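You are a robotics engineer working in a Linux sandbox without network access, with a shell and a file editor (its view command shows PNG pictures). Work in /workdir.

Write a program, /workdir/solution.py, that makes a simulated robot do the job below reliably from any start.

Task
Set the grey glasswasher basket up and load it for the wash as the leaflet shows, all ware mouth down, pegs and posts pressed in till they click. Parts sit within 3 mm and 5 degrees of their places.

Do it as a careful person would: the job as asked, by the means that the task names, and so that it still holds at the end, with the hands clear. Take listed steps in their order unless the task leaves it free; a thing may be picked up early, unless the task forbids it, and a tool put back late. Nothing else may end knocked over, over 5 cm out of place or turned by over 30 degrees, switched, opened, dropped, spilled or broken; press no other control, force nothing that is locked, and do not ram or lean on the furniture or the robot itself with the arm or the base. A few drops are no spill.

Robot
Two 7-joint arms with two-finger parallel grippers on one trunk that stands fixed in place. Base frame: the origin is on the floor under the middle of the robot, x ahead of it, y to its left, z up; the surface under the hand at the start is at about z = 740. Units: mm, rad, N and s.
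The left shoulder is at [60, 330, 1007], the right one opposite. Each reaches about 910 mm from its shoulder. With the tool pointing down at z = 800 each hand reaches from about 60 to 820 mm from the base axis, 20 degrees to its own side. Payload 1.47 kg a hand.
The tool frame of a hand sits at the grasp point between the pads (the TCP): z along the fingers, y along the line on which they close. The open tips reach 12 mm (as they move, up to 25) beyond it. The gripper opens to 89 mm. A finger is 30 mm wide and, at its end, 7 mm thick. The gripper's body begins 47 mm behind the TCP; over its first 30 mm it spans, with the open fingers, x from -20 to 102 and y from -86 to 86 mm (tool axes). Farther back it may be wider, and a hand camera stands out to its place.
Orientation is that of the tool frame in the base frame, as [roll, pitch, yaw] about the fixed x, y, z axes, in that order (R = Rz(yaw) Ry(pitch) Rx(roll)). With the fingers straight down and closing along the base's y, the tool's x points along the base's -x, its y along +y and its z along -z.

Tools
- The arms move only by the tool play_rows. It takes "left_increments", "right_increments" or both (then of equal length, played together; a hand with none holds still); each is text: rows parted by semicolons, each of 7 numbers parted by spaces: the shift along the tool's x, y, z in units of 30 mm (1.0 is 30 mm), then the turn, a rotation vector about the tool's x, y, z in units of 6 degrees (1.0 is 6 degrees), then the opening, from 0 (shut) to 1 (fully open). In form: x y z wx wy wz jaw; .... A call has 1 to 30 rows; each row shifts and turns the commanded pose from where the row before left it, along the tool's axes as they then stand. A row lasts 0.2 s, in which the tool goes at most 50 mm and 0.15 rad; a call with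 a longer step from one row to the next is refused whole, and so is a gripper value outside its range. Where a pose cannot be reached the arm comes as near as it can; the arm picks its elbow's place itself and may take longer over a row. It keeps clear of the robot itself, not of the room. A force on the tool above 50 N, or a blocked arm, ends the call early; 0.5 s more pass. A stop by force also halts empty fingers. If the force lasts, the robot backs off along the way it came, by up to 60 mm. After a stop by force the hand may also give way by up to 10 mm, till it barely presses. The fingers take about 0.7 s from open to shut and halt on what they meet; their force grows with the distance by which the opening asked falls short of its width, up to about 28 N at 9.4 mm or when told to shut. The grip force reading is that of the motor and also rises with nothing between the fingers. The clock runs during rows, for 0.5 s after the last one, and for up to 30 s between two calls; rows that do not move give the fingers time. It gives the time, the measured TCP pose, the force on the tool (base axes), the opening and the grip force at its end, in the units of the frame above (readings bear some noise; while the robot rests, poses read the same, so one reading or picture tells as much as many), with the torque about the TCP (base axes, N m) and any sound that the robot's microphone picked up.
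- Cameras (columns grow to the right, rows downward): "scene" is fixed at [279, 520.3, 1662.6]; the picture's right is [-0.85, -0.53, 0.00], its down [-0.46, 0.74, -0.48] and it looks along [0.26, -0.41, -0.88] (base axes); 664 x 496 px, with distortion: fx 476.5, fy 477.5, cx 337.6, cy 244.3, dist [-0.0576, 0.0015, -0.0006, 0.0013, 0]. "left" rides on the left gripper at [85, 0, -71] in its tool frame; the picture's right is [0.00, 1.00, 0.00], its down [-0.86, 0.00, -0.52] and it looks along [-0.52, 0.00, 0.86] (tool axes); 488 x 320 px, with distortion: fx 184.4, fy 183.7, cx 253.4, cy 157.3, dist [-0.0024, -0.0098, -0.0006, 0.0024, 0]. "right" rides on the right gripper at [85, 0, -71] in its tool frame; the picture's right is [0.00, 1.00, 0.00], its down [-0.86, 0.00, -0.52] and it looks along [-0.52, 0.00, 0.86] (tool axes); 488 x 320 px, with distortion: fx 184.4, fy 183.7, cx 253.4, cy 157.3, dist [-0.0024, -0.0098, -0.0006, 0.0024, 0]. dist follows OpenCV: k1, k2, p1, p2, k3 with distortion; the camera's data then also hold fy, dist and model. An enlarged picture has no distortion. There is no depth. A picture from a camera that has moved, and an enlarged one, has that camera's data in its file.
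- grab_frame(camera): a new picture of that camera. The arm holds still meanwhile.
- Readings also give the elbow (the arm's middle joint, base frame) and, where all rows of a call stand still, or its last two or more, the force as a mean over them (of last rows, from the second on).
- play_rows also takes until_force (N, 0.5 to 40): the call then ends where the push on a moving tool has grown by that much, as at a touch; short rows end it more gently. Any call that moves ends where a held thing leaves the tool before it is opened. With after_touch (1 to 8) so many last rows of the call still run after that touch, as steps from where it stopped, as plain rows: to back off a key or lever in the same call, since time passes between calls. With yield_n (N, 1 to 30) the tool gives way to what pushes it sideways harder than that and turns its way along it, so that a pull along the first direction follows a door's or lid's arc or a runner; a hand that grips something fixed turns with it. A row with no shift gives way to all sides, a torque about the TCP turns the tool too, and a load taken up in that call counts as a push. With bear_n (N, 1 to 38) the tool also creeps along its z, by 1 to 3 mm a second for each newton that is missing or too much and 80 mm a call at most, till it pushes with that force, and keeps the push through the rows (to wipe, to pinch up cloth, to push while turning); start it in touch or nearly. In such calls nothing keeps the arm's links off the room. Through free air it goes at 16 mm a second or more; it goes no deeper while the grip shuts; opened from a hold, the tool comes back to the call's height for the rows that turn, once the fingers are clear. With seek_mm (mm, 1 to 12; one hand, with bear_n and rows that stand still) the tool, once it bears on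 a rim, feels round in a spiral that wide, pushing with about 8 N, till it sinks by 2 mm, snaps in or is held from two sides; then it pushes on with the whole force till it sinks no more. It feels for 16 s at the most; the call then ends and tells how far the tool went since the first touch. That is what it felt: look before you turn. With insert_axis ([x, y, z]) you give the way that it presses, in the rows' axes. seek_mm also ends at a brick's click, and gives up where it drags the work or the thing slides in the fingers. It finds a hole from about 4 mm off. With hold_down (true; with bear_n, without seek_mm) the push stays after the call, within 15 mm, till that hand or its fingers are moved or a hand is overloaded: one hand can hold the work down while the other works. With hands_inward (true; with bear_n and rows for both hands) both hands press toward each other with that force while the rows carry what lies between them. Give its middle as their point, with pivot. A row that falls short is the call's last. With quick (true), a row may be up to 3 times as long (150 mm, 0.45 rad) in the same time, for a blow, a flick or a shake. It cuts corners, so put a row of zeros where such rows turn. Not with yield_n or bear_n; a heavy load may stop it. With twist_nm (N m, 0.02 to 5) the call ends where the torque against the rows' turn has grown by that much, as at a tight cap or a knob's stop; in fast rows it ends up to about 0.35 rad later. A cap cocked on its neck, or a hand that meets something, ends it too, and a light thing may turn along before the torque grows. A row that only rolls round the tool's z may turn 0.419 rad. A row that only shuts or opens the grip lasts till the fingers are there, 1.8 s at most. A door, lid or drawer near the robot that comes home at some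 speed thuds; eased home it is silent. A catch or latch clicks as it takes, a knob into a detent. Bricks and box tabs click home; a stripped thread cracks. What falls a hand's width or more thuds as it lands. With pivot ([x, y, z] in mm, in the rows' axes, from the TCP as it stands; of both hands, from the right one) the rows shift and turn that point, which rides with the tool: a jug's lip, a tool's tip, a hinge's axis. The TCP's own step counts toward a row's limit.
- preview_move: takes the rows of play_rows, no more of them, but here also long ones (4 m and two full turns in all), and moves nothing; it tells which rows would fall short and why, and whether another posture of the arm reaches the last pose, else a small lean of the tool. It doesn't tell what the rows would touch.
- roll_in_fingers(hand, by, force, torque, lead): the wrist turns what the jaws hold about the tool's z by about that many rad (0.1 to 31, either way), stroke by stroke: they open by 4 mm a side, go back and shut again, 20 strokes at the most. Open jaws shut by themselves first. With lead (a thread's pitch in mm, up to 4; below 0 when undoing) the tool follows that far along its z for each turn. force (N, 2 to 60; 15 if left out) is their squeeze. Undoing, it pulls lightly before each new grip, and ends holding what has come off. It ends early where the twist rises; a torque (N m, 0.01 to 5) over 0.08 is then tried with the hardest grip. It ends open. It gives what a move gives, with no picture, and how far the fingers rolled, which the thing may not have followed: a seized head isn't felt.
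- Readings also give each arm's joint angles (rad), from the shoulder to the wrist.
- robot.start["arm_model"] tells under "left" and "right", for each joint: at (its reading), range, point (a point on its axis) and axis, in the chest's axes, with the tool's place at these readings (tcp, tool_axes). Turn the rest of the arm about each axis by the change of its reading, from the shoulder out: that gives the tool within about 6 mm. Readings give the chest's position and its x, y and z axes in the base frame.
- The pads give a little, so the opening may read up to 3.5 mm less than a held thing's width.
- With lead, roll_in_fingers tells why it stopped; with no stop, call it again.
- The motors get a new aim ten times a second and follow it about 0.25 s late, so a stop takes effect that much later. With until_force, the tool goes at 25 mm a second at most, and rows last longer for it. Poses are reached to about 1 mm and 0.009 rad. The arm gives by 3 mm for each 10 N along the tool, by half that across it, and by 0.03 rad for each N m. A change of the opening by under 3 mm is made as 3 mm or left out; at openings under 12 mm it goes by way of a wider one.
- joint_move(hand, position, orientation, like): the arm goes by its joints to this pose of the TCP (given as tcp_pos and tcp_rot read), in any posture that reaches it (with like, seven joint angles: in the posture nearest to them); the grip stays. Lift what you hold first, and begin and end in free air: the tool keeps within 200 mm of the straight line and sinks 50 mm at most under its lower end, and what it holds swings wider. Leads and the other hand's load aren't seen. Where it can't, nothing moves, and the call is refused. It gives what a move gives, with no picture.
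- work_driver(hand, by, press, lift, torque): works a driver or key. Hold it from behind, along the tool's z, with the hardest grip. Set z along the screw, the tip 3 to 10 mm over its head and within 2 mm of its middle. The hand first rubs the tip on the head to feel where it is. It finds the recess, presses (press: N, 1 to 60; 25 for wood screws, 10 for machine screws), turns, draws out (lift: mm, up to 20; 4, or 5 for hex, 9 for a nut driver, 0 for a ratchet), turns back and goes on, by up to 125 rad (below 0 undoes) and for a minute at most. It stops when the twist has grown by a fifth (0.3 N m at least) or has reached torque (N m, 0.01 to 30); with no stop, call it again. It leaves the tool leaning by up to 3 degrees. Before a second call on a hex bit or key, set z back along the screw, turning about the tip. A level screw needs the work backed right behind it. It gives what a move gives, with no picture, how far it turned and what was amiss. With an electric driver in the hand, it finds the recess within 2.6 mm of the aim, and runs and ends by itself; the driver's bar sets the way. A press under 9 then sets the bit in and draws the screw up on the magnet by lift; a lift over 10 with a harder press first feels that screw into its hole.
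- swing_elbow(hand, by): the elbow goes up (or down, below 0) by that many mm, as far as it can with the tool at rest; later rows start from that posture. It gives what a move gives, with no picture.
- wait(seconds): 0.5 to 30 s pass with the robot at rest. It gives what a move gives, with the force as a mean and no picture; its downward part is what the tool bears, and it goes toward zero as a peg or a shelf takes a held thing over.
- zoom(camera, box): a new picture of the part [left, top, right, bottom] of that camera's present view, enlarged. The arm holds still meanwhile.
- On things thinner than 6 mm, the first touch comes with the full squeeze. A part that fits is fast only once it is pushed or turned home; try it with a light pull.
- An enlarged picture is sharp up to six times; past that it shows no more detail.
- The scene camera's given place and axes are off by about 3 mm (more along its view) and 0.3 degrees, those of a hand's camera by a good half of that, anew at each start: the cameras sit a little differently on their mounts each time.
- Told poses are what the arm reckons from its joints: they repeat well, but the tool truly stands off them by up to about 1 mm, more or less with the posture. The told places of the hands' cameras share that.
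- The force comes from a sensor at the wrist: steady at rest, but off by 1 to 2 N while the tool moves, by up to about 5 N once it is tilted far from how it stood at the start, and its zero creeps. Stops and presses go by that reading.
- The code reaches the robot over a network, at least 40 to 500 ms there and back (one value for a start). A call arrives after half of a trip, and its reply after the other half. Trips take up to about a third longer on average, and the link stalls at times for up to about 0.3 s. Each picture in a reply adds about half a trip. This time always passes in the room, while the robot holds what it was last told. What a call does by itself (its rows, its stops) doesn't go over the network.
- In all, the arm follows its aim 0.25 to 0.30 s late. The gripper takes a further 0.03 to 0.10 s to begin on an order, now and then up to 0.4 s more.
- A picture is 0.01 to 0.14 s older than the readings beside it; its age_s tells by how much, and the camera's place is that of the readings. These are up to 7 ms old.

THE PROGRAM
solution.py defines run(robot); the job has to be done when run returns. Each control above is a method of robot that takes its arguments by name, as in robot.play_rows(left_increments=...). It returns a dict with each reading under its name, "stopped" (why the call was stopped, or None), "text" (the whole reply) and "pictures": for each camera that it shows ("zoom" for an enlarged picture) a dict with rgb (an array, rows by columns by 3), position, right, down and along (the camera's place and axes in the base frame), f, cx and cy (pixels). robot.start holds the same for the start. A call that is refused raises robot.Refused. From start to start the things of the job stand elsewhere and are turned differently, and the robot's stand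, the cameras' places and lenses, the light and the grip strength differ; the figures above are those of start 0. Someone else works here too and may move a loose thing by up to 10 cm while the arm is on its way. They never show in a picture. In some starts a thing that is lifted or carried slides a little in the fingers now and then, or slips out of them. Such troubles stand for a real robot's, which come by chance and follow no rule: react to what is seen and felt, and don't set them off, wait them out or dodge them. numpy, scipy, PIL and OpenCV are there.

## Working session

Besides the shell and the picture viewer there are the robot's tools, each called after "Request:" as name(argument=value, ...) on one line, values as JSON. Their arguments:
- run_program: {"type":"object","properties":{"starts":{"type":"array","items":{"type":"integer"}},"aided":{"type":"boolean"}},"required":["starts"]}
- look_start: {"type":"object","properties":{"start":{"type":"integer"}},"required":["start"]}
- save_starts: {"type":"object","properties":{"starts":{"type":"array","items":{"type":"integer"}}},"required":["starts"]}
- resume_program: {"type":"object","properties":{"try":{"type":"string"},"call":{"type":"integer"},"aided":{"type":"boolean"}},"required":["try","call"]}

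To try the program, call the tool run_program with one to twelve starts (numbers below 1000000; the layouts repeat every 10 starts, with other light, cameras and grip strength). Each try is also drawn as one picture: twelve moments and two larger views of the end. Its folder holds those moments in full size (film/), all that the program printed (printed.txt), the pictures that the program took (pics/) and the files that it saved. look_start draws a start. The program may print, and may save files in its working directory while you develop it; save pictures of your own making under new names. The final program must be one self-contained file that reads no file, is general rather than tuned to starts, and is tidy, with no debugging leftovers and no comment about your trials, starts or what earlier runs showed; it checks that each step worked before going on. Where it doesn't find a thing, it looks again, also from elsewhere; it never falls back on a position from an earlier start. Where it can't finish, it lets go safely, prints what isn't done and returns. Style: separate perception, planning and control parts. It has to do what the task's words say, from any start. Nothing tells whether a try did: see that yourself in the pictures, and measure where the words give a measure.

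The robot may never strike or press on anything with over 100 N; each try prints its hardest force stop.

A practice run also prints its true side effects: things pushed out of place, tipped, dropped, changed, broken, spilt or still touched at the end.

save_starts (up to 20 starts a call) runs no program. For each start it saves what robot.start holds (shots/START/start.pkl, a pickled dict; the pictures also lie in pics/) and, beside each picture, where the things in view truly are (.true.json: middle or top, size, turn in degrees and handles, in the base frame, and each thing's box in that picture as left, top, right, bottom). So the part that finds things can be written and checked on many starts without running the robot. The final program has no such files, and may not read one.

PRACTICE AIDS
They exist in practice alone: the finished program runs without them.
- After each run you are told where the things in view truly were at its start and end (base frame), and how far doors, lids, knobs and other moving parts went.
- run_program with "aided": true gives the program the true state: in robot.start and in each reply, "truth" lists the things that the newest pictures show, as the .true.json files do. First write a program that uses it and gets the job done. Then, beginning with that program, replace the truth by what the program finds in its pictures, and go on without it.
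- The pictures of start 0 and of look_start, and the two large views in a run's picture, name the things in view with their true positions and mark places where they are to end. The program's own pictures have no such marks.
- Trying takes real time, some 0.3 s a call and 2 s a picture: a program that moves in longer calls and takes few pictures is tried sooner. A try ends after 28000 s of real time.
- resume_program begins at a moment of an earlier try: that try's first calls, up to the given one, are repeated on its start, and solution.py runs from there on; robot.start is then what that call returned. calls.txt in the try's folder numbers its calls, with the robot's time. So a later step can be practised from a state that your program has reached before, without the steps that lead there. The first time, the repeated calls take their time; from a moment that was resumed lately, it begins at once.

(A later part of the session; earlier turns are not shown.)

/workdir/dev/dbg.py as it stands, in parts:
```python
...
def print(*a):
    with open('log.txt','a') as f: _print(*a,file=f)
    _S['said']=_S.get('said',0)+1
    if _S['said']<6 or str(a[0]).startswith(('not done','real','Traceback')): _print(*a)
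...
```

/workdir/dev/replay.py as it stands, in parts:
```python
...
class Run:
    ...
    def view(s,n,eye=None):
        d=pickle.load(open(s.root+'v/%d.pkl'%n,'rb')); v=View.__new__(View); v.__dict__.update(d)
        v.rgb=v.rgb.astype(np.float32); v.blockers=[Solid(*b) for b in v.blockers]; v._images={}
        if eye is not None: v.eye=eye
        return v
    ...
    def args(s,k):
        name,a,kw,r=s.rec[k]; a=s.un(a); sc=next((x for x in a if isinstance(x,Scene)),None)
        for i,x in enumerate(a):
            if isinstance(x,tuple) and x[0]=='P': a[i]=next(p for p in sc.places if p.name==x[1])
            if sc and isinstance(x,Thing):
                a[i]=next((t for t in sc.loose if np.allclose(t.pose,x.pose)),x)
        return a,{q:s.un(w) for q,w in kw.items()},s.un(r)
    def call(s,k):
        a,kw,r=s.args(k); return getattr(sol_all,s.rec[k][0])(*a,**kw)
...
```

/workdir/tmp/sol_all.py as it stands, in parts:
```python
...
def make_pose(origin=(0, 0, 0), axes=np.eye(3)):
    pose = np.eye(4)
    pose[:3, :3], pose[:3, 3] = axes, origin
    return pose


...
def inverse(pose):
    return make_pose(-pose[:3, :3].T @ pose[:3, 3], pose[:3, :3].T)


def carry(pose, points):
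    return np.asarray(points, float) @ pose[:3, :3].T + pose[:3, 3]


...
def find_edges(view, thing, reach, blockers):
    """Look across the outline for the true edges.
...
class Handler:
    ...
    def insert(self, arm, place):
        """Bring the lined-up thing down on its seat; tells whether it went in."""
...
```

View /workdir/tmp/a.png

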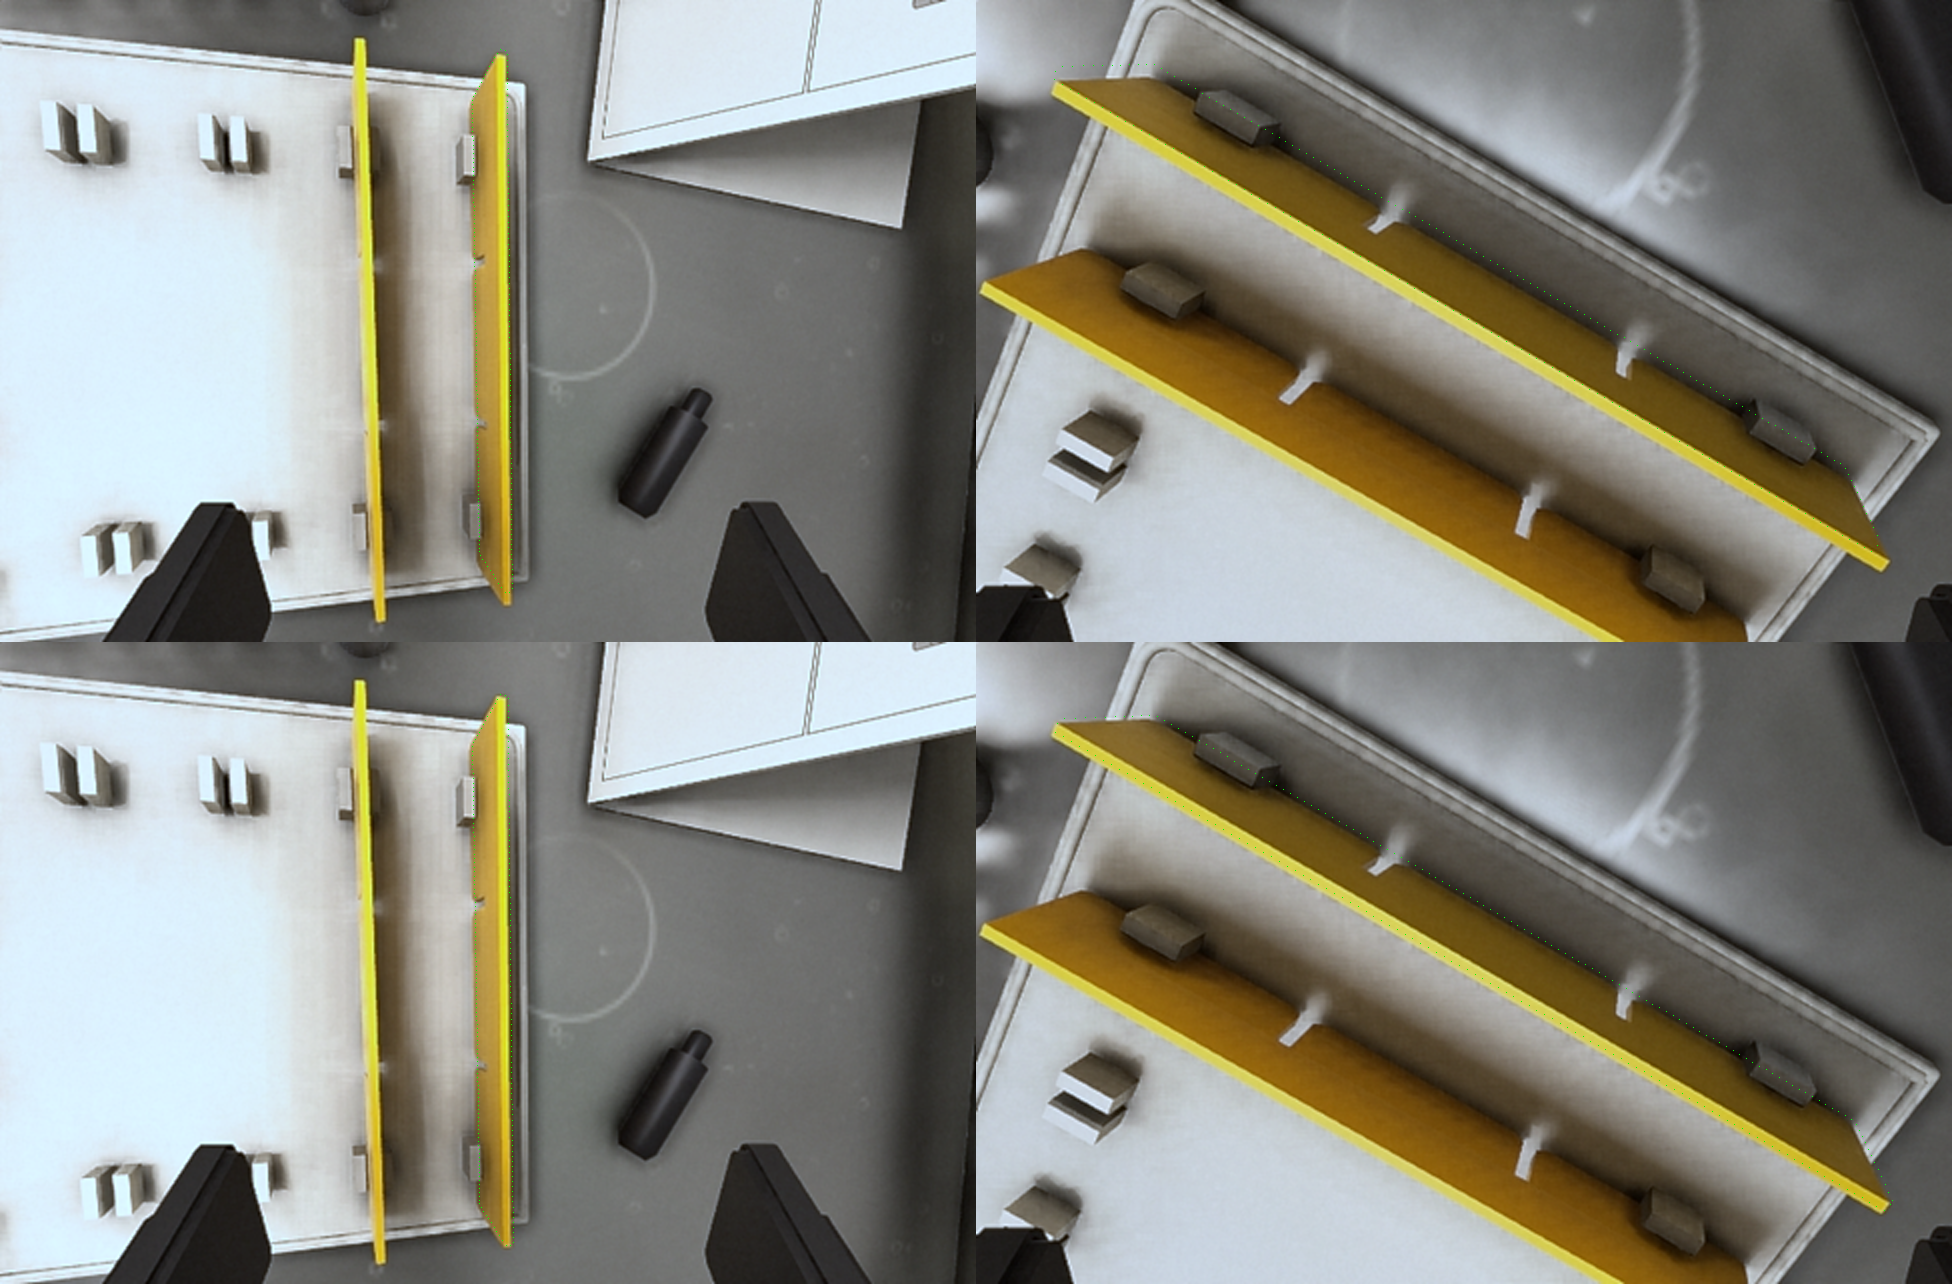

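```bash
cd /workdir; grep -n "measure_mount" runs/021_start50/log.txt | cut -c1-150 | head -14; python - <<'E'
import sys; sys.path.insert(0,'/workdir/dev')
from replay import *
R=Run('021_start50')
for n in (44,45,46,47,48,49,50,51):
    v=R.view(n); print(n,v.eye,v.axes[2],v.focal,(inverse(v.tool)@make_pose(v.eye))[:3,3],v.tool[:3,3])
a,kw,r=R.args(79)
for v in a[1]:
  for t in (r,R.call(106)):
    p,n,o,c=find_edges(v,t,5,a[6]); loc=carry(inverse(t.pose),p)
    for nm,m in (('top',loc[:,2]>-1),('bot',loc[:,2]<-45),('e+',loc[:,0]>104),('e-',loc[:,0]<-104)):
        for s in (1,-1):
            mm=m&(np.sign(loc[:,1])==s)&(c>.5)
            if mm.sum()>3: print(v.eye.round(),nm,s,mm.sum(),'%.1f'%np.median(o[mm]),end=' | ')
    print()
E
sed -n '/#10[6-9]\]/,/#117\]/p' runs/021_start50/log.txt | cut -c1-200; grep -n "" runs/021_start50/calls.txt | sed -n 107,117p | cut -c1-200
```

```text
4:[   10 #4]   measure_mount r0 -> [ 0.03 -0.29 -0.67]  
8:[   13 #7]    measure_mount r3 -> [-0.09 -0.11  0.36]  
9:[   15 #10]    measure_mount r4 -> [ 0.06  0.08 -0.32]  
13:[   18 #13]   measure_mount r7 -> [0.1  0.46 0.31]  
14:[   20 #16]   measure_mount r8 -> [ 0.19 -0.14 -0.63]  
28:[   34 #26]   measure_mount r21 -> [2.14 1.26 0.9 ]  
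29:[   38 #29]   measure_mount r22 -> [-0.24 -0.29 -0.32]  
30:[   40 #32]   measure_mount r23 -> [ 0.07  0.07 -0.15]  
31:[   43 #35]   measure_mount r24 -> [-0.2   0.11 -0.  ]  
54:[   73 #43]   measure_mount r45 -> [-0.06 -0.01  0.27]  
44 [ 655.19 -172.67 1013.75] [ 0.25 -0.11 -0.96] [295.9 295.9] [ 84.11   1.21 -72.4 ] [ 679.9 -218.2  915.6]
45 [ 783.58 -172.52 1012.19] [-0.35 -0.05 -0.93] [519.5 519.5] [ 84.07   0.68 -71.96] [ 718.5 -195.2  925.6]
46 [718.17 -83.71 922.44] [ 0.02 -0.52 -0.86] [229.9 229.9] [ 84.24   0.96 -72.46] [ 719.3 -167.8  849.8]
47 [ 640.8  -169.76 1060.68] [ 0.27 -0.11 -0.96] [314.4 314.4] [ 83.8    1.46 -72.34] [ 666.5 -215.1  963. ]
48 [ 794.99 -169.82 1061.28] [-0.34 -0.05 -0.94] [314. 314.] [ 84.37   1.2  -72.65] [ 730.8 -192.2  973.1]
49 [ 718.4   -19.48 1031.37] [-0.06 -0.57 -0.82] [314.4 314.4] [ 83.64   0.95 -71.99] [ 692.8 -101.9  962.6]
50 [ 665.85 -173.37 1022.64] [-0.05 -0.09 -0.99] [336.8 336.8] [ 84.07   0.68 -72.31] [ 642.7 -212.5  921.5]
51 [754.   -84.1  989.89] [-0.43 -0.39 -0.81] [516.6 516.6] [ 83.93   0.96 -71.74] [ 682.  -136.   924.2]
[ 655. -173. 1014.] top -1 102 -3.9 | [ 655. -173. 1014.] e+ 1 13 -0.1 | [ 655. -173. 1014.] e- 1 10 3.5 | 
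[ 655. -173. 1014.] top -1 102 -4.2 | [ 655. -173. 1014.] bot 1 88 1.4 | [ 655. -173. 1014.] e+ 1 13 0.7 | [ 655. -173. 1014.] e- 1 10 1.4 | 
[ 784. -173. 1012.] top 1 108 -0.1 | [ 784. -173. 1012.] e+ -1 10 -3.2 | [ 784. -173. 1012.] e- -1 12 -0.1 | 
[ 784. -173. 1012.] top 1 108 -1.9 | [ 784. -173. 1012.] bot -1 81 -1.2 | [ 784. -173. 1012.] e+ -1 12 -0.9 | [ 784. -173. 1012.] e- -1 13 -1.1 | 
[  179 #106]   register r76 -> True  
[  179 #106]   register r77 -> True  
[  179 #106]   fit r78 [v42 v43] -> <long divider [520.1 100.8 794.5] ax[-0.01  0.    1.  ] yaw90.1 s0.93>  
[  179 #106]   measure  near long divider [v42 v43] -> None ERR [0.31 0.05 0.4 ] 0.7mm 0.7deg s0.93 clicks 0 
[  182 #108]  > inspect <cross divider [ 717.1 -169.9  794.1] ax[-0. -0.  1.] yaw90.7 s0.85>
[  191 #113]   steady_fit r79 [v44 v45] -> <cross divider [ 718.9 -168.1  790.4] ax[-0. -0.  1.] yaw90.8 s0.80>  
[  191 #113]  plan_pick r80 left cross divider -> [0.20 <G p[0.  0.  4.6] z[ 0. -0. -1.] w3.0/19.0 c0.02>]  (3s)
[  191 #113]  plan_pick r81 left cross divider -> [8.04 <G p[66.3  3.9 12.1] z[-0.41 -0.16 -0.9 ] w3.0/19.0 c6.80>]  
[  191 #113]  > pick <cross divider [ 718.9 -168.1  790.4] ax[-0. -0.  1.] yaw90.8 s0.80> [v44 v45] <G p[0.  0.  4.6] z[ 0. -0. -1.] w3.0/19.0 c0.02> right
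[  198 #116]   fit r82 [v44 v45 v46] -> <cross divider [ 718.7 -168.4  789.8] ax[-0. -0.  1.] yaw90.8 s0.42>  
[  198 #116]   support r83 [v46] -> 0.09  
left cross divider: the cross divider is no longer where it was
[  198 #116]  > look_round <cross divider [ 718.9 -168.1  790.4] ax[-0. -0.  1.] yaw90.8 s0.80>
[  208 #123]   find_dividers r84 cross divider [v47 v48 v49] [-303.11  -33.11] -> [<cross divider [ 666.7 -171.5  795.1] ax[0. 0. 1.] yaw90.7 s0.70> <cross divider [ 716.7 -186.   794.3] ax[-0.  0.  1
[  208 #123]  > inspect <cross divider [ 666.7 -171.5  795.1] ax[0. 0. 1.] yaw90.7 s0.70>
[  214 #127]   steady_fit r85 [v50 v51] -> <cross divider [ 667.1 -172.2  793.7] ax[0. 0. 1.] yaw90.7 s0.77>  
[  214 #127]  plan_pick r86 left cross divider -> [0.20 <G p[0.  0.  4.6] z[ 0. -0. -1.] w3.0/19.0 c0.02>]  
[  214 #127]  plan_pick r87 left cross divider -> [2.64 <G p[66.3  0.   2.5] z[-0.41 -0.   -0.91] w3.0/19.0 c1.93>]  
[  214 #127]  > pick <cross divider [ 667.1 -172.2  793.7] ax[0. 0. 1.] yaw90.7 s0.77> [v50 v51] <G p[0.  0.  4.6] z[ 0. -0. -1.] w3.0/19.0 c0.02> right
[  221 #130]   fit r88 [v50 v51 v52] -> <cross divider [ 667.1 -172.2  793.6] ax[ 0. -0.  1.] yaw90.7 s0.81>  
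[  221 #130]   support r89 [v52] -> 0.94  
[  227 #132]   feel  right [ -0.09   0.   -30.  ] 4 -> 30.60 of 30.0 f4 F=[0.5 0.2 0. ] q=[-0.25  0.85  0.68  1.48 -0.59  1.02 -1.  ] (3s)
[  228 #133]   take  right -> True w=2.9 F=[0.7 0.  0.4] (5s)
[  230 #134]   feel  right [ 0.  0. 24.] 4 -> 23.80 of 24.0 f20 F=[ 0.5  0.  -0.4] q=[-0.25  0.82  0.7   1.47 -0.56  1.06 -1.01] (2s)
[  230 #134]  plan_place r90 left cross divider -> [0.02 <T [554.8 137.5 797.8] z[ 0. -0. -1.] x[ 1. -0.  0.]>]  
[  230 #134]  > seat right left cross divider <T [554.8 137.5 797.8] z[ 0. -0. -1.] x[ 1. -0.  0.]>
[  238 #139]   register r91 -> True  
[  238 #139]   register r92 -> True  
[  238 #139]   find_in_hand r93 [v53 v54] -> <cross divider [553.8 137.2 859.1] ax[-0. -0.  1.] yaw0.1 s0.87>  
[  241 #144]   register r94 -> True  
[  241 #144]   register r95 -> True  
[  241 #144]   find_in_hand r96 [v55 v56] -> <cross divider [554.2 138.1 848. ] ax[0. 0. 1.] yaw-0.5 s0.83>  
[  244 #149]   register r97 -> True  
[  244 #149]   register r98 -> True  
[  244 #149]   find_in_hand r99 [v57 v58] -> <cross divider [554.7 137.1 847.5] ax[0.01 0.   1.  ] yaw-0.5 s0.90>  
[  247 #154]   register r100 -> True  
[  247 #154]   register r101 -> True  
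[  247 #154]   find_in_hand r102 [v59 v60] -> <cross divider [555.1 137.2 847.5] ax[0.01 0.   1.  ] yaw-0.0 s0.90>  
[  254 #155]     ~ play_rows stopped in row 28 (right hand): the force on the tool changed by as much as was asked; the commanded pose now lies on the row's line, as far along as the tool got
[  254 #155]   feel  right [ -0.    -0.   -55.33] 5 -> 53.40 of 55.3 f5 F=[ 0.5 -0.1  0.4] q=[ 0.5   0.99  0.44  1.11 -0.41  1.13  0.94] (8s)
[  257 #159]   register r103 -> True  
[  257 #159]   register r104 -> True  
[  257 #159]   fit r105 [v61 v62] -> <cross divider [555.7 137.9 794.1] ax[0. 0. 1.] yaw-0.2 s0.71>  
[  257 #159]   measure  left cross divider [v61 v62] -> None ERR [ 0.75  0.25 -0.07] 0.8mm 0.2deg s0.71 clicks 0 
[  260 #161]  > inspect <cross divider [ 716.7 -186.   794.3] ax[-0.  0.  1.] yaw90.8 s0.60>
[  268 #166]   steady_fit r106 [v63 v64] -> <cross divider [ 718.4 -185.3  794.3] ax[-0.  0.  1.] yaw90.8 s0.86>  
[  268 #166]  plan_pick r107 right cross divider -> [0.19 <G p[0.  0.  4.6] z[ 0. -0. -1.] w3.0/19.0 c0.02>]  (2s)
[  268 #166]  plan_pick r108 right cross divider -> [inf None]  
[  268 #166]  > pick <cross divider [ 718.4 -185.3  794.3] ax[-0.  0.  1.] yaw90.8 s0.86> [v63 v64] <G p[0.  0.  4.6] z[ 0. -0. -1.] w3.0/19.0 c0.02> right
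[  278 #169]   fit r109 [v63 v64 v65] -> <cross divider [ 718.3 -185.3  794.3] ax[-0.  0.  1.] yaw90.8 s0.80>  
[  278 #169]   support r110 [v65] -> 0.72  
[  284 #173]   feel  right [  0.04  -0.   -30.  ] 4 -> 30.60 of 30.0 f4 F=[0.6 0.2 0.2] q=[-0.14  0.99  0.6   1.18 -0.56  1.13 -1.11] (2s)
[  285 #174]   take  right -> True w=2.9 F=[0.4 0.1 0.1] (4s)
[  287 #175]   feel  right [ 0.  0. 24.] 4 -> 25.00 of 24.0 f20 F=[ 0.4  0.1 -0.5] q=[-0.14  0.96  0.61  1.16 -0.54  1.17 -1.12] (2s)
[  287 #175]  plan_place r111 right cross divider -> [0.02 <T [555.   63.7 797.7] z[-0. -0. -1.] x[ 1. -0. -0.]>]  
[  287 #175]  > seat right right cross divider <T [555.   63.7 797.7] z[-0. -0. -1.] x[ 1. -0. -0.]>
[  296 #180]   register r112 -> True  
[  296 #180]   register r113 -> True  
[  296 #180]   find_in_hand r114 [v66 v67] -> <cross divider [554.1  63.1 860.1] ax[-0.  0.  1.] yaw-0.1 s0.76>  
[  301 #181]     ~ play_rows stopped in row 16 (right hand): the force on the tool changed by as much as was asked; the commanded pose now lies on the row's line, as far along as the tool got
[  302 #182]     ~ play_rows stopped in row 6 (right hand): the force on the tool changed by as much as was asked; the commanded pose now lies on the row's line, as far along as the tool got
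[  304 #183]     ~ play_rows stopped in row 4 (right hand): the force on the tool changed by as much as was asked; the commanded pose now lies on the row's line, as far along as the tool got
[  304 #183]   feel  right [ -0.  -0. -68.] 5 -> 29.40 of 68.0 f5 F=[ 0.4 -0.1 -0.1] q=[ 0.37  0.73  0.41  1.45 -0.33  1.03  0.86] (9s)
[  306 #185]     ~ play_rows stopped in row 5 (right hand): the force on the tool changed by as much as was asked; the commanded pose now lies on the row's line, as far along as the tool got
[  308 #186]     ~ play_rows stopped in row 3 (right hand): the force on the tool changed by as much as was asked; the commanded pose now lies on the row's line, as far along as the tool got
[  308 #186]   feel  right [ -0.   -0.  -40.9] 5 -> 3.10 of 40.9 f5 F=[-0.1 -0.1  0.8] q=[ 0.37  0.73  0.41  1.45 -0.33  1.03  0.86] (4s)
[  310 #188]     ~ play_rows stopped in row 5 (right hand): the force on the tool changed by as much as was asked; the commanded pose now lies on the row's line, as far along as the tool got
[  311 #189]     ~ play_rows stopped in row 4 (right hand): the force on the tool changed by as much as was asked; the commanded pose now lies on the row's line, as far along as the tool got
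[  311 #189]   feel  right [ -0.  -0. -40.] 5 -> 2.80 of 40.0 f5 F=[0.  0.1 1.2] q=[ 0.37  0.72  0.41  1.46 -0.32  1.02  0.86] (5s)
[  314 #191]     ~ play_rows stopped in row 5 (right hand): the force on the tool changed by as much as was asked; the commanded pose now lies on the row's line, as far along as the tool got
[  315 #192]     ~ play_rows stopped in row 3 (right hand): the force on the tool changed by as much as was asked; the commanded pose now lies on the row's line, as far along as the tool got
[  315 #192]   feel  right [ -0.   -0.  -38.7] 5 -> 1.50 of 38.7 f5 F=[0.7 0.1 1.2] q=[ 0.37  0.73  0.41  1.45 -0.32  1.02  0.85] (4s)
[  317 #194]     ~ play_rows stopped in row 5 (right hand): the force on the tool changed by as much as was asked; the commanded pose now lies on the row's line, as far along as the tool got
[  319 #195]     ~ play_rows stopped in row 4 (right hand): the force on the tool changed by as much as was asked; the commanded pose now lies on the row's line, as far along as the tool got
[  319 #195]   feel  right [ -0.   -0.  -38.8] 5 -> 2.80 of 38.8 f5 F=[0.6 0.1 1.1] q=[ 0.38  0.72  0.4   1.47 -0.32  1.01  0.86] (4s)
[  320 #196]   feel  right [ 0.  0. 22.] 4 -> 22.10 of 22.0 f25 F=[ 0.4  0.2 -0.5] q=[ 0.37  0.7   0.41  1.44 -0.3   1.07  0.84] (3s)
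right cross divider: it did not go in
[  324 #198]  plan_place r115 right cross divider -> [0.44 <T [554.5  63.6 797.9] z[ 0.  0. -1.] x[-1. -0. -0.]>]  
[  324 #198]  > seat right right cross divider <T [554.5  63.6 797.9] z[ 0.  0. -1.] x[-1. -0. -0.]>
[  335 #204]   register r116 -> True  
[  335 #204]   register r117 -> True  
[  335 #204]   find_in_hand r118 [v68 v69] -> <cross divider [556.3  64.2 857.1] ax[ 0.02 -0.01  1.  ] yaw-180.0 s0.80>  
[  338 #209]   register r119 -> True  
[  338 #209]   register r120 -> True  
[  338 #209]   find_in_hand r121 [v70 v71] -> <cross divider [554.2  63.8 849. ] ax[-0.   -0.01  1.  ] yaw-179.9 s0.79>  
[  341 #210]     ~ play_rows stopped in row 9 (right hand): the force on the tool changed by as much as was asked; the commanded pose now lies on the row's line, as far along as the tool got
[  342 #211]     ~ play_rows stopped in row 4 (right hand): the force on the tool changed by as much as was asked; the commanded pose now lies on the row's line, as far along as the tool got
[  342 #211]   feel  right [ -0.    -0.   -56.88] 5 -> 13.10 of 56.9 f5 F=[ 0.6  0.  -0.4] q=[ 0.06  0.88  0.91  1.45 -0.75  1.16 -2.06] (5s)
[  345 #213]     ~ play_rows stopped in row 5 (right hand): the force on the tool changed by as much as was asked; the commanded pose now lies on the row's line, as far along as the tool got
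[  346 #214]     ~ play_rows stopped in row 4 (right hand): the force on the tool changed by as much as was asked; the commanded pose now lies on the row's line, as far along as the tool got
[  346 #214]   feel  right [ -0.    -0.   -45.96] 5 -> 4.80 of 46.0 f5 F=[ 0.3  0.1 -0.1] q=[ 0.06  0.88  0.9   1.45 -0.74  1.16 -2.06] (4s)
[  349 #216]     ~ play_rows stopped in row 5 (right hand): the force on the tool changed by as much as was asked; the commanded pose now lies on the row's line, as far along as the tool got
[  350 #217]     ~ play_rows stopped in row 4 (right hand): the force on the tool changed by as much as was asked; the commanded pose now lies on the row's line, as far along as the tool got
[  350 #217]   feel  right [ -0.    -0.   -43.58] 5 -> 3.60 of 43.6 f5 F=[0.3 0.3 1.1] q=[ 0.06  0.88  0.9   1.45 -0.74  1.15 -2.07] (4s)
[  352 #219]     ~ play_rows stopped in row 4 (right hand): the force on the tool changed by as much as was asked; the commanded pose now lies on the row's line, as far along as the tool got
[  354 #220]     ~ play_rows stopped in row 4 (right hand): the force on the tool changed by as much as was asked; the commanded pose now lies on the row's line, as far along as the tool got
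[  354 #220]   feel  right [ -0.    -0.   -42.08] 5 -> 2.80 of 42.1 f5 F=[ 0.3  0.6 -0.4] q=[ 0.06  0.88  0.9   1.46 -0.74  1.15 -2.06] (5s)
[  356 #222]     ~ play_rows stopped in row 5 (right hand): the force on the tool changed by as much as was asked; the commanded pose now lies on the row's line, as far along as the tool got
[  358 #223]     ~ play_rows stopped in row 4 (right hand): the force on the tool changed by as much as was asked; the commanded pose now lies on the row's line, as far along as the tool got
[  358 #223]   feel  right [ -0.    -0.   -41.96] 5 -> 4.00 of 42.0 f5 F=[0.8 0.  0.5] q=[ 0.07  0.88  0.89  1.46 -0.74  1.14 -2.06] (4s)
[  359 #224]   feel  right [ 0.    0.   20.04] 4 -> 19.60 of 20.0 f25 F=[ 0.3 -0.1 -0.6] q=[ 0.06  0.85  0.91  1.44 -0.72  1.18 -2.08] (3s)
right cross divider: it did not go in
[  362 #226]  plan_place r122 right cross divider -> [2.02 <T [557.7  64.7 800.5] z[-0.03  0.01 -1.  ] x[ 1.    0.   -0.03]>]  
[  362 #226]  > seat right right cross divider <T [557.7  64.7 800.5] z[-0.03  0.01 -1.  ] x[ 1.    0.   -0.03]>
[  374 #232]   register r123 -> True  
[  374 #232]   register r124 -> True  
[  374 #232]   find_in_hand r125 [v72 v73] -> <cross divider [552.8  64.8 859.6] ax[-0.07  0.    1.  ] yaw0.1 s0.74>  
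[  376 #236]   register r126 -> True  
[  376 #236]   register r127 -> True  
[  376 #236]   find_in_hand r128 [v74 v75] -> <cross divider [554.9  63.7 847.9] ax[0. 0. 1.] yaw0.1 s0.78>  
[  379 #237]     ~ play_rows stopped in row 9 (right hand): the force on the tool changed by as much as was asked; the commanded pose now lies on the row's line, as far along as the tool got
[  381 #238]     ~ play_rows stopped in row 4 (right hand): the force on the tool changed by as much as was asked; the commanded pose now lies on the row's line, as far along as the tool got
[  381 #238]   feel  right [ -0.   -0.  -55.8] 5 -> 12.40 of 55.8 f5 F=[ 0.4 -0.5  1. ] q=[ 0.39  0.77  0.37  1.33 -0.21  1.14  0.76] (6s)
[  383 #240]     ~ play_rows stopped in row 5 (right hand): the force on the tool changed by as much as was asked; the commanded pose now lies on the row's line, as far along as the tool got
< truncated lines 137-1130 >
...  
[ 2750 #1616]   find_round r638 post [-459.31  660.69] 6 -> [<post [447.4 223.1 730.6] ax[0.08 0.01 1.  ] yaw-3.7 s0.70> <post [670.6 169.7 760.5] ax[ 0.04  0.97 -0.22] yaw-1.3 s0.57> <post [514.2 219
[ 2750 #1616]   refit_spigot r639 -> <post [447.7 222.5 730.6] ax[0.09 0.03 0.99] yaw-3.4 s0.70>  
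[ 2750 #1616]   refit_spigot r640 -> <post [673.  212.2 755.1] ax[-0.06 -1.    0.04] yaw-3.3 s0.62>  
[ 2750 #1616]   refit_spigot r641 -> <post [549.6 212.8 738.6] ax[-0.97  0.11  0.2 ] yaw16.3 s0.67>  
[ 2750 #1616]   refit_spigot r642 -> <post [652.9 196.1 764.6] ax[-0.75  0.52 -0.41] yaw42.1 s0.50>  
[ 2750 #1616]   find_round r643 post [-459.31  660.69] 6 -> [<post [446.9 221.9 729.8] ax[0.13 0.04 0.99] yaw-2.0 s0.69> <post [653.4 160.3 758.5] ax[-0.14  0.97  0.21] yaw6.1 s0.65> <post [668.4 213.
near right post: no post is to be found
[ 2750 #1616]  > survey [post] 0
[ 2804 #1629]   change_posture  right -> None  
[ 2808 #1631]   find_round r644 post [v435 v436 v437 v438 v439 v440] [-459.31  235.69] 6 -> [<post [663.9  39.4 749.1] ax[ 0.15 -0.96  0.22] yaw8.3 s0.68> <post [668.8 163.7 781.5] ax[ 0.07  0.9  -0.4
[ 2808 #1631]   refit_spigot r645 [v435 v436 v437 v438 v439 v440] -> <post [668.8   6.6 773.5] ax[-0.06  0.92 -0.38] yaw2.6 s0.71>  
[ 2808 #1631]   refit_spigot r646 [v435 v436 v437 v438 v439 v440] -> <post [672.1 202.7 760.9] ax[-0.05 -0.84  0.55] yaw1.7 s0.75>  
[ 2808 #1631]   refit_spigot r647 [v435 v436 v437 v438 v439 v440] -> <post [461.3 -13.  737.8] ax[ 0.99 -0.04  0.14] yaw-91.7 s0.73>  
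[ 2808 #1631]  > survey [post] 1
[ 2821 #1635]   change_posture  left -> None  
[ 2842 #1645]   change_posture  right -> None  
[ 2855 #1655]   find_round r648 post [-459.31  660.69] 6 -> [<post [444.5 224.9 743.7] ax[ 0.95 -0.3   0.05] yaw72.6 s0.78> <post [646.4 222.8 738.8] ax[-0.03 -0.01  1.  ] yaw-4.0 s0.58>]  (7s)
[ 2855 #1655]   refit_spigot r649 -> <post [487.2 211.1 743.9] ax[-0.96  0.28 -0.02] yaw73.7 s0.81>  
[ 2855 #1655]   refit_spigot r650 -> <post [646.7 220.6 739.6] ax[-0.04  0.04  1.  ] yaw-6.2 s0.60>  
[ 2855 #1655]   find_round r651 post [-459.31  660.69] 6 -> [<post [556.2 121.6 794. ] ax[ 0.38 -0.93 -0.03] yaw22.1 s0.64> <post [651.3 204.1 781.6] ax[-0.17 -0.1  -0.98] yaw1.1 s0.61> <post [586.1 1
[ 2855 #1655]  > survey [post] 2
[ 2906 #1668]   change_posture  right -> None  
[ 2919 #1678]   find_round r652 post [-459.31  660.69] 6 -> [<post [630.2 223.3 755.8] ax[ 0.81 -0.3  -0.5 ] yaw54.6 s0.72> <post [514.6 219.2 753.3] ax[ 0.93 -0.12 -0.36] yaw3.3 s0.54>]  (12s)
[ 2919 #1678]   refit_spigot r653 -> <post [630.1 223.4 755.9] ax[ 0.8  -0.3  -0.51] yaw53.9 s0.72>  
[ 2919 #1678]   refit_spigot r654 -> <post [548.2 213.9 741.4] ax[-1.    0.05  0.05] yaw39.3 s0.73>  
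[ 2919 #1678]   find_round r655 post [-459.31  660.69] 6 -> [<post [448.4 218.  719.1] ax[0.1  0.15 0.98] yaw-4.9 s0.71> <post [630.6 217.8 733.1] ax[ 0.22 -0.52  0.83] yaw8.3 s0.59> <post [666.  210.
[ 2919 #1678]  > inspect <post [ 351.2 -252.4  780. ] ax[0.09 0.94 0.32] yaw-3.9 s0.41>
[ 2960 #1683]   find_round r656 post [v461 v462] [-285.95 -165.95] 6 -> [<post [ 335.9 -241.8  737.7] ax[0.03 0.98 0.17] yaw-1.8 s0.51> <post [ 340.4 -251.4  752. ] ax[0.16 0.85 0.49] yaw-11.2 s0.47>]
[ 2960 #1683]   refit_spigot r657 [v461 v462] -> <post [ 333.4 -238.2  729.3] ax[0.1  0.92 0.39] yaw-6.2 s0.54>  
[ 2960 #1683]   fit r658 [v461 v462] -> <post [ 350.7 -252.2  782.3] ax[0.07 0.96 0.26] yaw-2.9 s0.46>  
[ 2960 #1683]   refit_spigot r659 [v461 v462] -> <post [ 352.7 -254.8  788.7] ax[0.07 0.98 0.18] yaw-2.8 s0.37>  
[ 2960 #1683]   laid_flat r660 [v461 v462] -> <post [ 352.7 -254.8  788.7] ax[0.07 0.98 0.18] yaw-2.8 s0.37>  
near right post: no post is to be found
[ 2960 #1683]  > survey [post] 0
[ 2990 #1697]   change_posture  right -> None  
[ 2995 #1699]   find_round r661 post [v463 v464 v465 v466 v467 v468] [-459.31  235.69] 6 -> [<post [667.2  18.9 757. ] ax[-0.01  1.   -0.02] yaw0.3 s0.73> <post [673.2 211.  763.7] ax[-0.11 -0.97  0.2
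[ 2995 #1699]   refit_spigot r662 [v463 v464 v465 v466 v467 v468] -> <post [665.6  19.2 748.8] ax[0.03 0.98 0.18] yaw-1.4 s0.73>  
[ 2995 #1699]   refit_spigot r663 [v463 v464 v465 v466 v467 v468] -> <post [672.2 206.7 762.9] ax[-0.1  -0.96  0.26] yaw-5.5 s0.72>  
[ 2995 #1699]   refit_spigot r664 [v463 v464 v465 v466 v467 v468] -> <post [462.  -12.7 735.8] ax[ 1.   -0.02  0.09] yaw-91.3 s0.70>  
[ 2995 #1699]   refit_spigot r665 [v463 v464 v465 v466 v467 v468] -> <post [832.5 246.9 774.8] ax[-0.34 -0.88  0.35] yaw-16.2 s0.54>  
[ 2995 #1699]  > survey [post] 1
[ 3008 #1703]   change_posture  left -> None  
[ 3027 #1713]   change_posture  right -> None  
[ 3041 #1723]   find_round r666 post [-459.31  660.69] 6 -> [<post [483.3 209.1 729.8] ax[-0.9   0.32  0.3 ] yaw50.6 s0.67> <post [590.  178.7 745.9] ax[0.35 0.91 0.24] yaw-21.5 s0.59>]  (9s)
[ 3041 #1723]   refit_spigot r667 -> <post [483.2 208.7 729.2] ax[-0.9   0.33  0.3 ] yaw48.3 s0.67>  
[ 3041 #1723]   refit_spigot r668 -> <post [588.2 180.3 742.5] ax[0.39 0.87 0.31] yaw-24.8 s0.56>  
[ 3041 #1723]   find_round r669 post [-459.31  660.69] 6 -> [<post [605.2 193.1 716. ] ax[-0.26  0.31  0.92] yaw2.1 s0.60> <post [552.2 119.6 781.5] ax[ 0.47 -0.85  0.24] yaw26.9 s0.58> <post [445.6 2
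[ 3041 #1723]  > survey [post] 2
[ 3094 #1736]   change_posture  right -> None  
[ 3110 #1746]   find_round r670 post [-459.31  660.69] 6 -> [<post [499.1 219.6 748.4] ax[ 0.98 -0.12 -0.14] yaw8.9 s0.67> <post [668.  166.7 744.9] ax[0.1  0.98 0.17] yaw-4.8 s0.59> <post [668.9  16.
[ 3110 #1746]   refit_spigot r671 -> <post [492.5 216.6 742.1] ax[ 1.   -0.06 -0.03] yaw64.9 s0.81>  
[ 3110 #1746]   refit_spigot r672 -> <post [668.2 173.1 742.7] ax[0.07 0.99 0.07] yaw-3.3 s0.62>  
[ 3110 #1746]   find_round r673 post [-459.31  660.69] 6 -> [<post [448.7 221.8 729.6] ax[0.12 0.04 0.99] yaw0.0 s0.71> <post [643.2 205.  780.9] ax[-0.32 -0.1  -0.94] yaw-1.7 s0.54> <post [667.8 215.
near right post: no post is to be found
[ 3110 #1746]  > survey [post] 0
[ 3164 #1759]   change_posture  right -> None  
[ 3168 #1761]   find_round r674 post [v489 v490 v491 v492 v493 v494] [-459.31  235.69] 6 -> [<post [452.4 -14.1 744.2] ax[ 1.    0.02 -0.09] yaw-89.1 s0.71> <post [666.9 160.1 777.5] ax[ 0.12  0.94 -0
[ 3168 #1761]   refit_spigot r675 [v489 v490 v491 v492 v493 v494] -> <post [467.8 -12.2 737.5] ax[ 0.98 -0.06  0.16] yaw-93.1 s0.69>  
[ 3168 #1761]   refit_spigot r676 [v489 v490 v491 v492 v493 v494] -> <post [666.9 160.  777.7] ax[ 0.12  0.94 -0.3 ] yaw-8.3 s0.68>  
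[ 3168 #1761]  > survey [post] 1
[ 3180 #1765]   change_posture  left -> None  
[ 3211 #1784]   find_round r677 post [-459.31  660.69] 6 -> [<post [624.3 222.8 745. ] ax[0.99 0.05 0.08] yaw-86.4 s0.65> <post [444.4 224.6 744.3] ax[ 0.97 -0.23  0.1 ] yaw76.5 s0.63>]  (9s)
[ 3211 #1784]   refit_spigot r678 -> <post [624.4 221.9 743.3] ax[0.99 0.07 0.12] yaw-85.0 s0.69>  
[ 3211 #1784]   refit_spigot r679 -> <post [486.3 211.9 745.8] ax[-0.97  0.25 -0.07] yaw75.6 s0.75>  
[ 3211 #1784]   find_round r680 post [-459.31  660.69] 6 -> [<post [491.4 205.4 736.9] ax[-0.79  0.49  0.38] yaw33.8 s0.58> <post [641.5 226.1 776.2] ax[ 0.19 -0.17 -0.97] yaw0.6 s0.50> <post [589.2 1
[ 3211 #1784]  > survey [post] 2
[ 3263 #1797]   change_posture  right -> None  
[ 3279 #1807]   find_round r681 post [-459.31  660.69] 6 -> [<post [669.1 177.1 741.9] ax[0.06 0.91 0.41] yaw-1.7 s0.57> <post [502.3 219.9 757. ] ax[ 0.93 -0.12 -0.35] yaw3.3 s0.52> <post [635.5 223.
[ 3279 #1807]   refit_spigot r682 -> <post [673.3 217.  753. ] ax[-0.22 -0.9  -0.38] yaw-8.3 s0.67>  
[ 3279 #1807]   refit_spigot r683 -> <post [495.2 217.  744.2] ax[ 0.99 -0.08 -0.06] yaw-57.8 s0.82>  
[ 3279 #1807]   find_round r684 post [-459.31  660.69] 6 -> [<post [656.5 175.2 751.8] ax[-0.34  0.68  0.65] yaw12.1 s0.58> <post [661.9 199.8 714.7] ax[0.26 0.27 0.93] yaw-1.4 s0.55> <post [511.9 212
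near right post: no post is to be found
[ 3279 #1807]  > survey [post] 0
[ 3333 #1820]   change_posture  right -> None  
[ 3336 #1822]   find_round r685 post [v515 v516 v517 v518 v519 v520] [-459.31  235.69] 6 -> [<post [667.   55.2 767.3] ax[ 0.04 -0.96  0.27] yaw1.6 s0.71> <post [670.5 178.4 776.1] ax[ 0.02  0.83 -0.5
[ 3336 #1822]   refit_spigot r686 [v515 v516 v517 v518 v519 v520] -> <post [669.3  12.2 773. ] ax[-0.09  0.99 -0.1 ] yaw5.2 s0.76>  
[ 3336 #1822]   refit_spigot r687 [v515 v516 v517 v518 v519 v520] -> <post [672.8 208.6 760. ] ax[-0.07 -0.87  0.49] yaw-1.1 s0.77>  
[ 3336 #1822]   refit_spigot r688 [v515 v516 v517 v518 v519 v520] -> <post [484.2 -13.5 741.3] ax[ 1.   -0.02 -0.02] yaw89.1 s0.63>  
[ 3336 #1822]  > survey [post] 1
[ 3348 #1826]   change_posture  left -> None  
[ 3368 #1836]   change_posture  right -> None  
[ 3382 #1846]   find_round r689 post [-459.31  660.69] 6 -> [<post [624.6 224.8 750. ] ax[ 0.99 -0.02 -0.1 ] yaw88.3 s0.61> <post [499.2 217.6 746.4] ax[-0.95  0.22  0.2 ] yaw65.2 s0.53>]  (7s)
[ 3382 #1846]   refit_spigot r690 -> <post [623.6 222.3 745.8] ax[1.   0.05 0.01] yaw93.1 s0.67>  
[ 3382 #1846]   refit_spigot r691 -> <post [499.2 217.5 746.2] ax[-0.95  0.23  0.2 ] yaw64.1 s0.52>  
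[ 3382 #1846]   find_round r692 post [-459.31  660.69] 6 -> [<post [622.4 221.6 743.9] ax[0.99 0.09 0.1 ] yaw-84.4 s0.68> <post [552.4 119.1 782.8] ax[ 0.47 -0.85  0.23] yaw27.1 s0.59> <post [444.5 21
[ 3382 #1846]  > survey [post] 2
[ 3431 #1859]   change_posture  right -> None  
[ 3446 #1869]   find_round r693 post [-459.31  660.69] 6 -> [<post [488.5 220.9 739.3] ax[-1.    0.04 -0.07] yaw87.9 s0.69> <post [669.8 169.4 761. ] ax[ 0.06  0.98 -0.21] yaw-2.8 s0.61> <post [653.1 
[ 3446 #1869]   refit_spigot r694 -> <post [488.3 221.4 740.3] ax[-0.99  0.01 -0.12] yaw89.0 s0.69>  
[ 3446 #1869]   refit_spigot r695 -> <post [669.6 168.6 761.1] ax[ 0.05  0.97 -0.25] yaw-1.8 s0.62>  
[ 3446 #1869]   refit_spigot r696 -> <post [653.3 176.9 750.3] ax[-0.2   0.97  0.16] yaw11.8 s0.55>  
[ 3446 #1869]   find_round r697 post [-459.31  660.69] 6 -> [<post [439.6 224.3 778. ] ax[ 0.23 -0.04 -0.97] yaw-7.0 s0.81> <post [592.9 204.7 720.4] ax[-0.07 -0.23  0.97] yaw-1.6 s0.52> <post [641.3 
near right post: no post is to be found
[ 3446 #1869]  > survey [post] 0
[ 3483 #1873]   change_posture  left -> None  
[ 3500 #1883]   change_posture  right -> None  
[ 3504 #1885]   find_round r698 post [v541 v542 v543 v544 v545 v546] [-459.31  235.69] 6 -> [<post [670.8 168.3 781.9] ax[ 0.02  0.85 -0.53] yaw-1.8 s0.77> <post [503.1 -11.2 734.7] ax[-0.96 -0.09  0.
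[ 3504 #1885]   refit_spigot r699 [v541 v542 v543 v544 v545 v546] -> <post [672.5 208.  759.1] ax[-0.04 -0.86  0.51] yaw-4.8 s0.81>  
[ 3504 #1885]   refit_spigot r700 [v541 v542 v543 v544 v545 v546] -> <post [502.6 -11.1 734.3] ax[-0.95 -0.09  0.29] yaw-83.3 s0.73>  
[ 3504 #1885]   refit_spigot r701 [v541 v542 v543 v544 v545 v546] -> <post [670.   -0.2 769.1] ax[-0.07  1.    0.04] yaw4.0 s0.69>  
[ 3504 #1885]   refit_spigot r702 [v541 v542 v543 v544 v545 v546] -> <post [809.  201.  819.5] ax[ 0.35  0.89 -0.29] yaw-21.0 s0.71>  
[ 3504 #1885]  > inspect <post [809.  201.  819.5] ax[ 0.35  0.89 -0.29] yaw-21.0 s0.71>
[ 3512 #1889]   find_round r703 post [v547 v548] 6 -> []  
[ 3512 #1889]   fit r704 [v547 v548] -> <post [813.2 204.7 810.6] ax[ 0.34  0.92 -0.19] yaw-20.4 s0.39>  
[ 3512 #1889]   refit_spigot r705 [v547 v548] -> <post [826.6 243.5 810.6] ax[-0.29 -0.95 -0.12] yaw-17.3 s0.33>  
[ 3512 #1889]   laid_flat r706 [v547 v548] -> <post [826.6 243.5 810.6] ax[-0.29 -0.95 -0.12] yaw-17.3 s0.33>  
[ 3512 #1889]  > survey [post] 1
[ 3522 #1893]   change_posture  left -> None  
[ 3528 #1896]   change_posture  left -> None  
[ 3532 #1899]   change_posture  left -> None  
[ 3536 #1902]   change_posture  left -> None  
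[ 3544 #1906]   change_posture  right -> None  
[ 3558 #1916]   find_round r707 post [-459.31  660.69] 6 -> [<post [490.8 223.8 760.5] ax[ 1.   -0.03 -0.06] yaw6.6 s0.69> <post [486.7 213.  746.2] ax[-0.97  0.24 -0.05] yaw79.4 s0.68> <post [658.3 2
[ 3558 #1916]   refit_spigot r708 -> <post [491.  223.7 760.2] ax[ 1.   -0.04 -0.07] yaw0.2 s0.68>  
[ 3558 #1916]   refit_spigot r709 -> <post [486.6 213.3 746.5] ax[-0.97  0.23 -0.07] yaw81.9 s0.68>  
[ 3558 #1916]   refit_spigot r710 -> <post [623.2 221.8 744.8] ax[1.   0.06 0.04] yaw-86.5 s0.71>  
[ 3558 #1916]   find_round r711 post [-459.31  660.69] 6 -> [<post [447.3 211.3 723.7] ax[0.38 0.33 0.87] yaw-9.5 s0.63> <post [551.8 119.3 782.9] ax[ 0.47 -0.85  0.22] yaw27.1 s0.58> <post [607.3 196
[ 3558 #1916]  > survey [post] 2
[ 3590 #1920]   change_posture  left -> None  
[ 3606 #1930]   change_posture  right -> None  
[ 3620 #1940]   find_round r712 post [-459.31  660.69] 6 -> [<post [568.9 215.8 731.4] ax[-0.96 -0.03  0.27] yaw92.2 s0.66> <post [488.  221.7 745.3] ax[-0.9   0.02  0.43] yaw87.6 s0.57> <post [638.4 
[ 3620 #1940]   refit_spigot r713 -> <post [564.5 211.5 722.9] ax[-0.87  0.07  0.49] yaw87.2 s0.70>  
[ 3620 #1940]   refit_spigot r714 -> <post [488.2 221.  742.5] ax[-0.84  0.04  0.53] yaw86.3 s0.61>  
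[ 3620 #1940]   refit_spigot r715 -> <post [630.8 220.3 760.3] ax[ 0.76 -0.15 -0.63] yaw43.6 s0.64>  
[ 3620 #1940]   find_round r716 post [-459.31  660.69] 6 -> [<post [449.7 230.9 718.2] ax[-0.07 -0.18  0.98] yaw-1.4 s0.52> <post [632.1 208.4 773.3] ax[ 0.38 -0.27 -0.88] yaw6.6 s0.51> <post [600.5 2
near right post: no post is to be found
Traceback (most recent call last):
  File "solution.py", line 2713, in run
    try: _resume(robot,*RESUME) if 'RESUME' in globals() else _run(robot)
                                                              ~~~~^^^^^^^
  File "solution.py", line 2589, in run
    Job(robot).run()
    ~~~~~~~~~~~~~~^^
  File "solution.py", line 2582, in run
    if self.persist("looking over the table", self.get_ready, tries=3) and self.work():
                                                                           ~~~~~~~~~^^
  File "solution.py", line 2570, in work
    if not self.persist(place.name, lambda: self.advance(place), lambda: place.done):
           ~~~~~~~~~~~~^^^^^^^^^^^^^^^^^^^^^^^^^^^^^^^^^^^^^^^^^^^^^^^^^^^^^^^^^^^^^
  File "solution.py", line 2468, in persist
    step()
    ~~~~^^
  File "solution.py", line 2570, in <lambda>
    if not self.persist(place.name, lambda: self.advance(place), lambda: place.done):
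                                            ~~~~~~~~~~~~^^^^^^^
  File "solution.py", line 2695, in _a
    if _S['t']>3600: raise SystemError('too long')
                     ^^^^^^^^^^^^^^^^^^^^^^^^^^^^^
SystemError: too long

real 4097 s, sim 3620 s, 29 lines
107:107 179.4 s preview_move
108:108 182.4 s play_rows
109:109 183.8 s play_rows
110:110 187.9 s play_rows
111:111 188.0 s zoom
112:112 191.1 s play_rows
113:113 191.2 s zoom
114:114 195.1 s play_rows
115:115 198.5 s play_rows
116:116 198.6 s zoom
117:117 200.2 s play_rows
```

```bash
cd /workdir; python - <<'E'
import sys; sys.path.insert(0,'/workdir/dev')
from replay import *
import re
for st in range(50,60):
    R=Run('021_start%d'%st)
    out=[]
    for k,(name,a,kw,r) in enumerate(R.rec):
        if name=='steady_fit' and r[1]=='cross divider':
            a,kw,r=R.args(k)
            for v in a[1]:
                hsv=cv2.cvtColor(v.smooth,cv2.COLOR_RGB2HSV); m=(v.saturation>0.5)&(hsv[...,0]>28)&(hsv[...,0]<80)
                out.append(np.percentile(hsv[...,0][m],[2,25,50,75,98]).round().astype(int))
    print(st,*out[:4])
E
```

```text
50 [39 42 46 57 63] [34 38 40 42 57] [39 42 46 54 61] [34 38 40 42 55]
51 [40 42 43 45 51] [34 37 40 43 52] [40 44 45 46 49] [39 42 42 43 51]
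52 [40 41 45 49 53] [35 38 41 43 57] [41 44 46 51 54] [40 42 43 43 56]
53 [40 42 43 46 54] [36 38 40 42 51] [41 44 45 51 54] [40 44 45 45 51]
54 [40 41 42 44 49] [35 38 40 42 47] [41 43 44 46 49] [29 42 44 46 51]
55 [39 41 45 51 54] [33 37 43 45 51] [40 42 43 46 54] [39 40 42 44 48]
56 [39 41 44 49 52] [34 38 41 43 52] [32 36 43 45 48] [33 38 41 43 49]
57 [33 42 44 49 59] [36 38 40 43 53] [40 46 47 56 58] [41 46 47 49 54]
58 [40 42 44 48 56] [34 37 39 42 58] [40 42 46 53 57] [34 37 40 42 61]
59 [31 41 42 45 52] [35 38 40 41 48] [30 42 44 45 49] [39 41 42 42 51]
```

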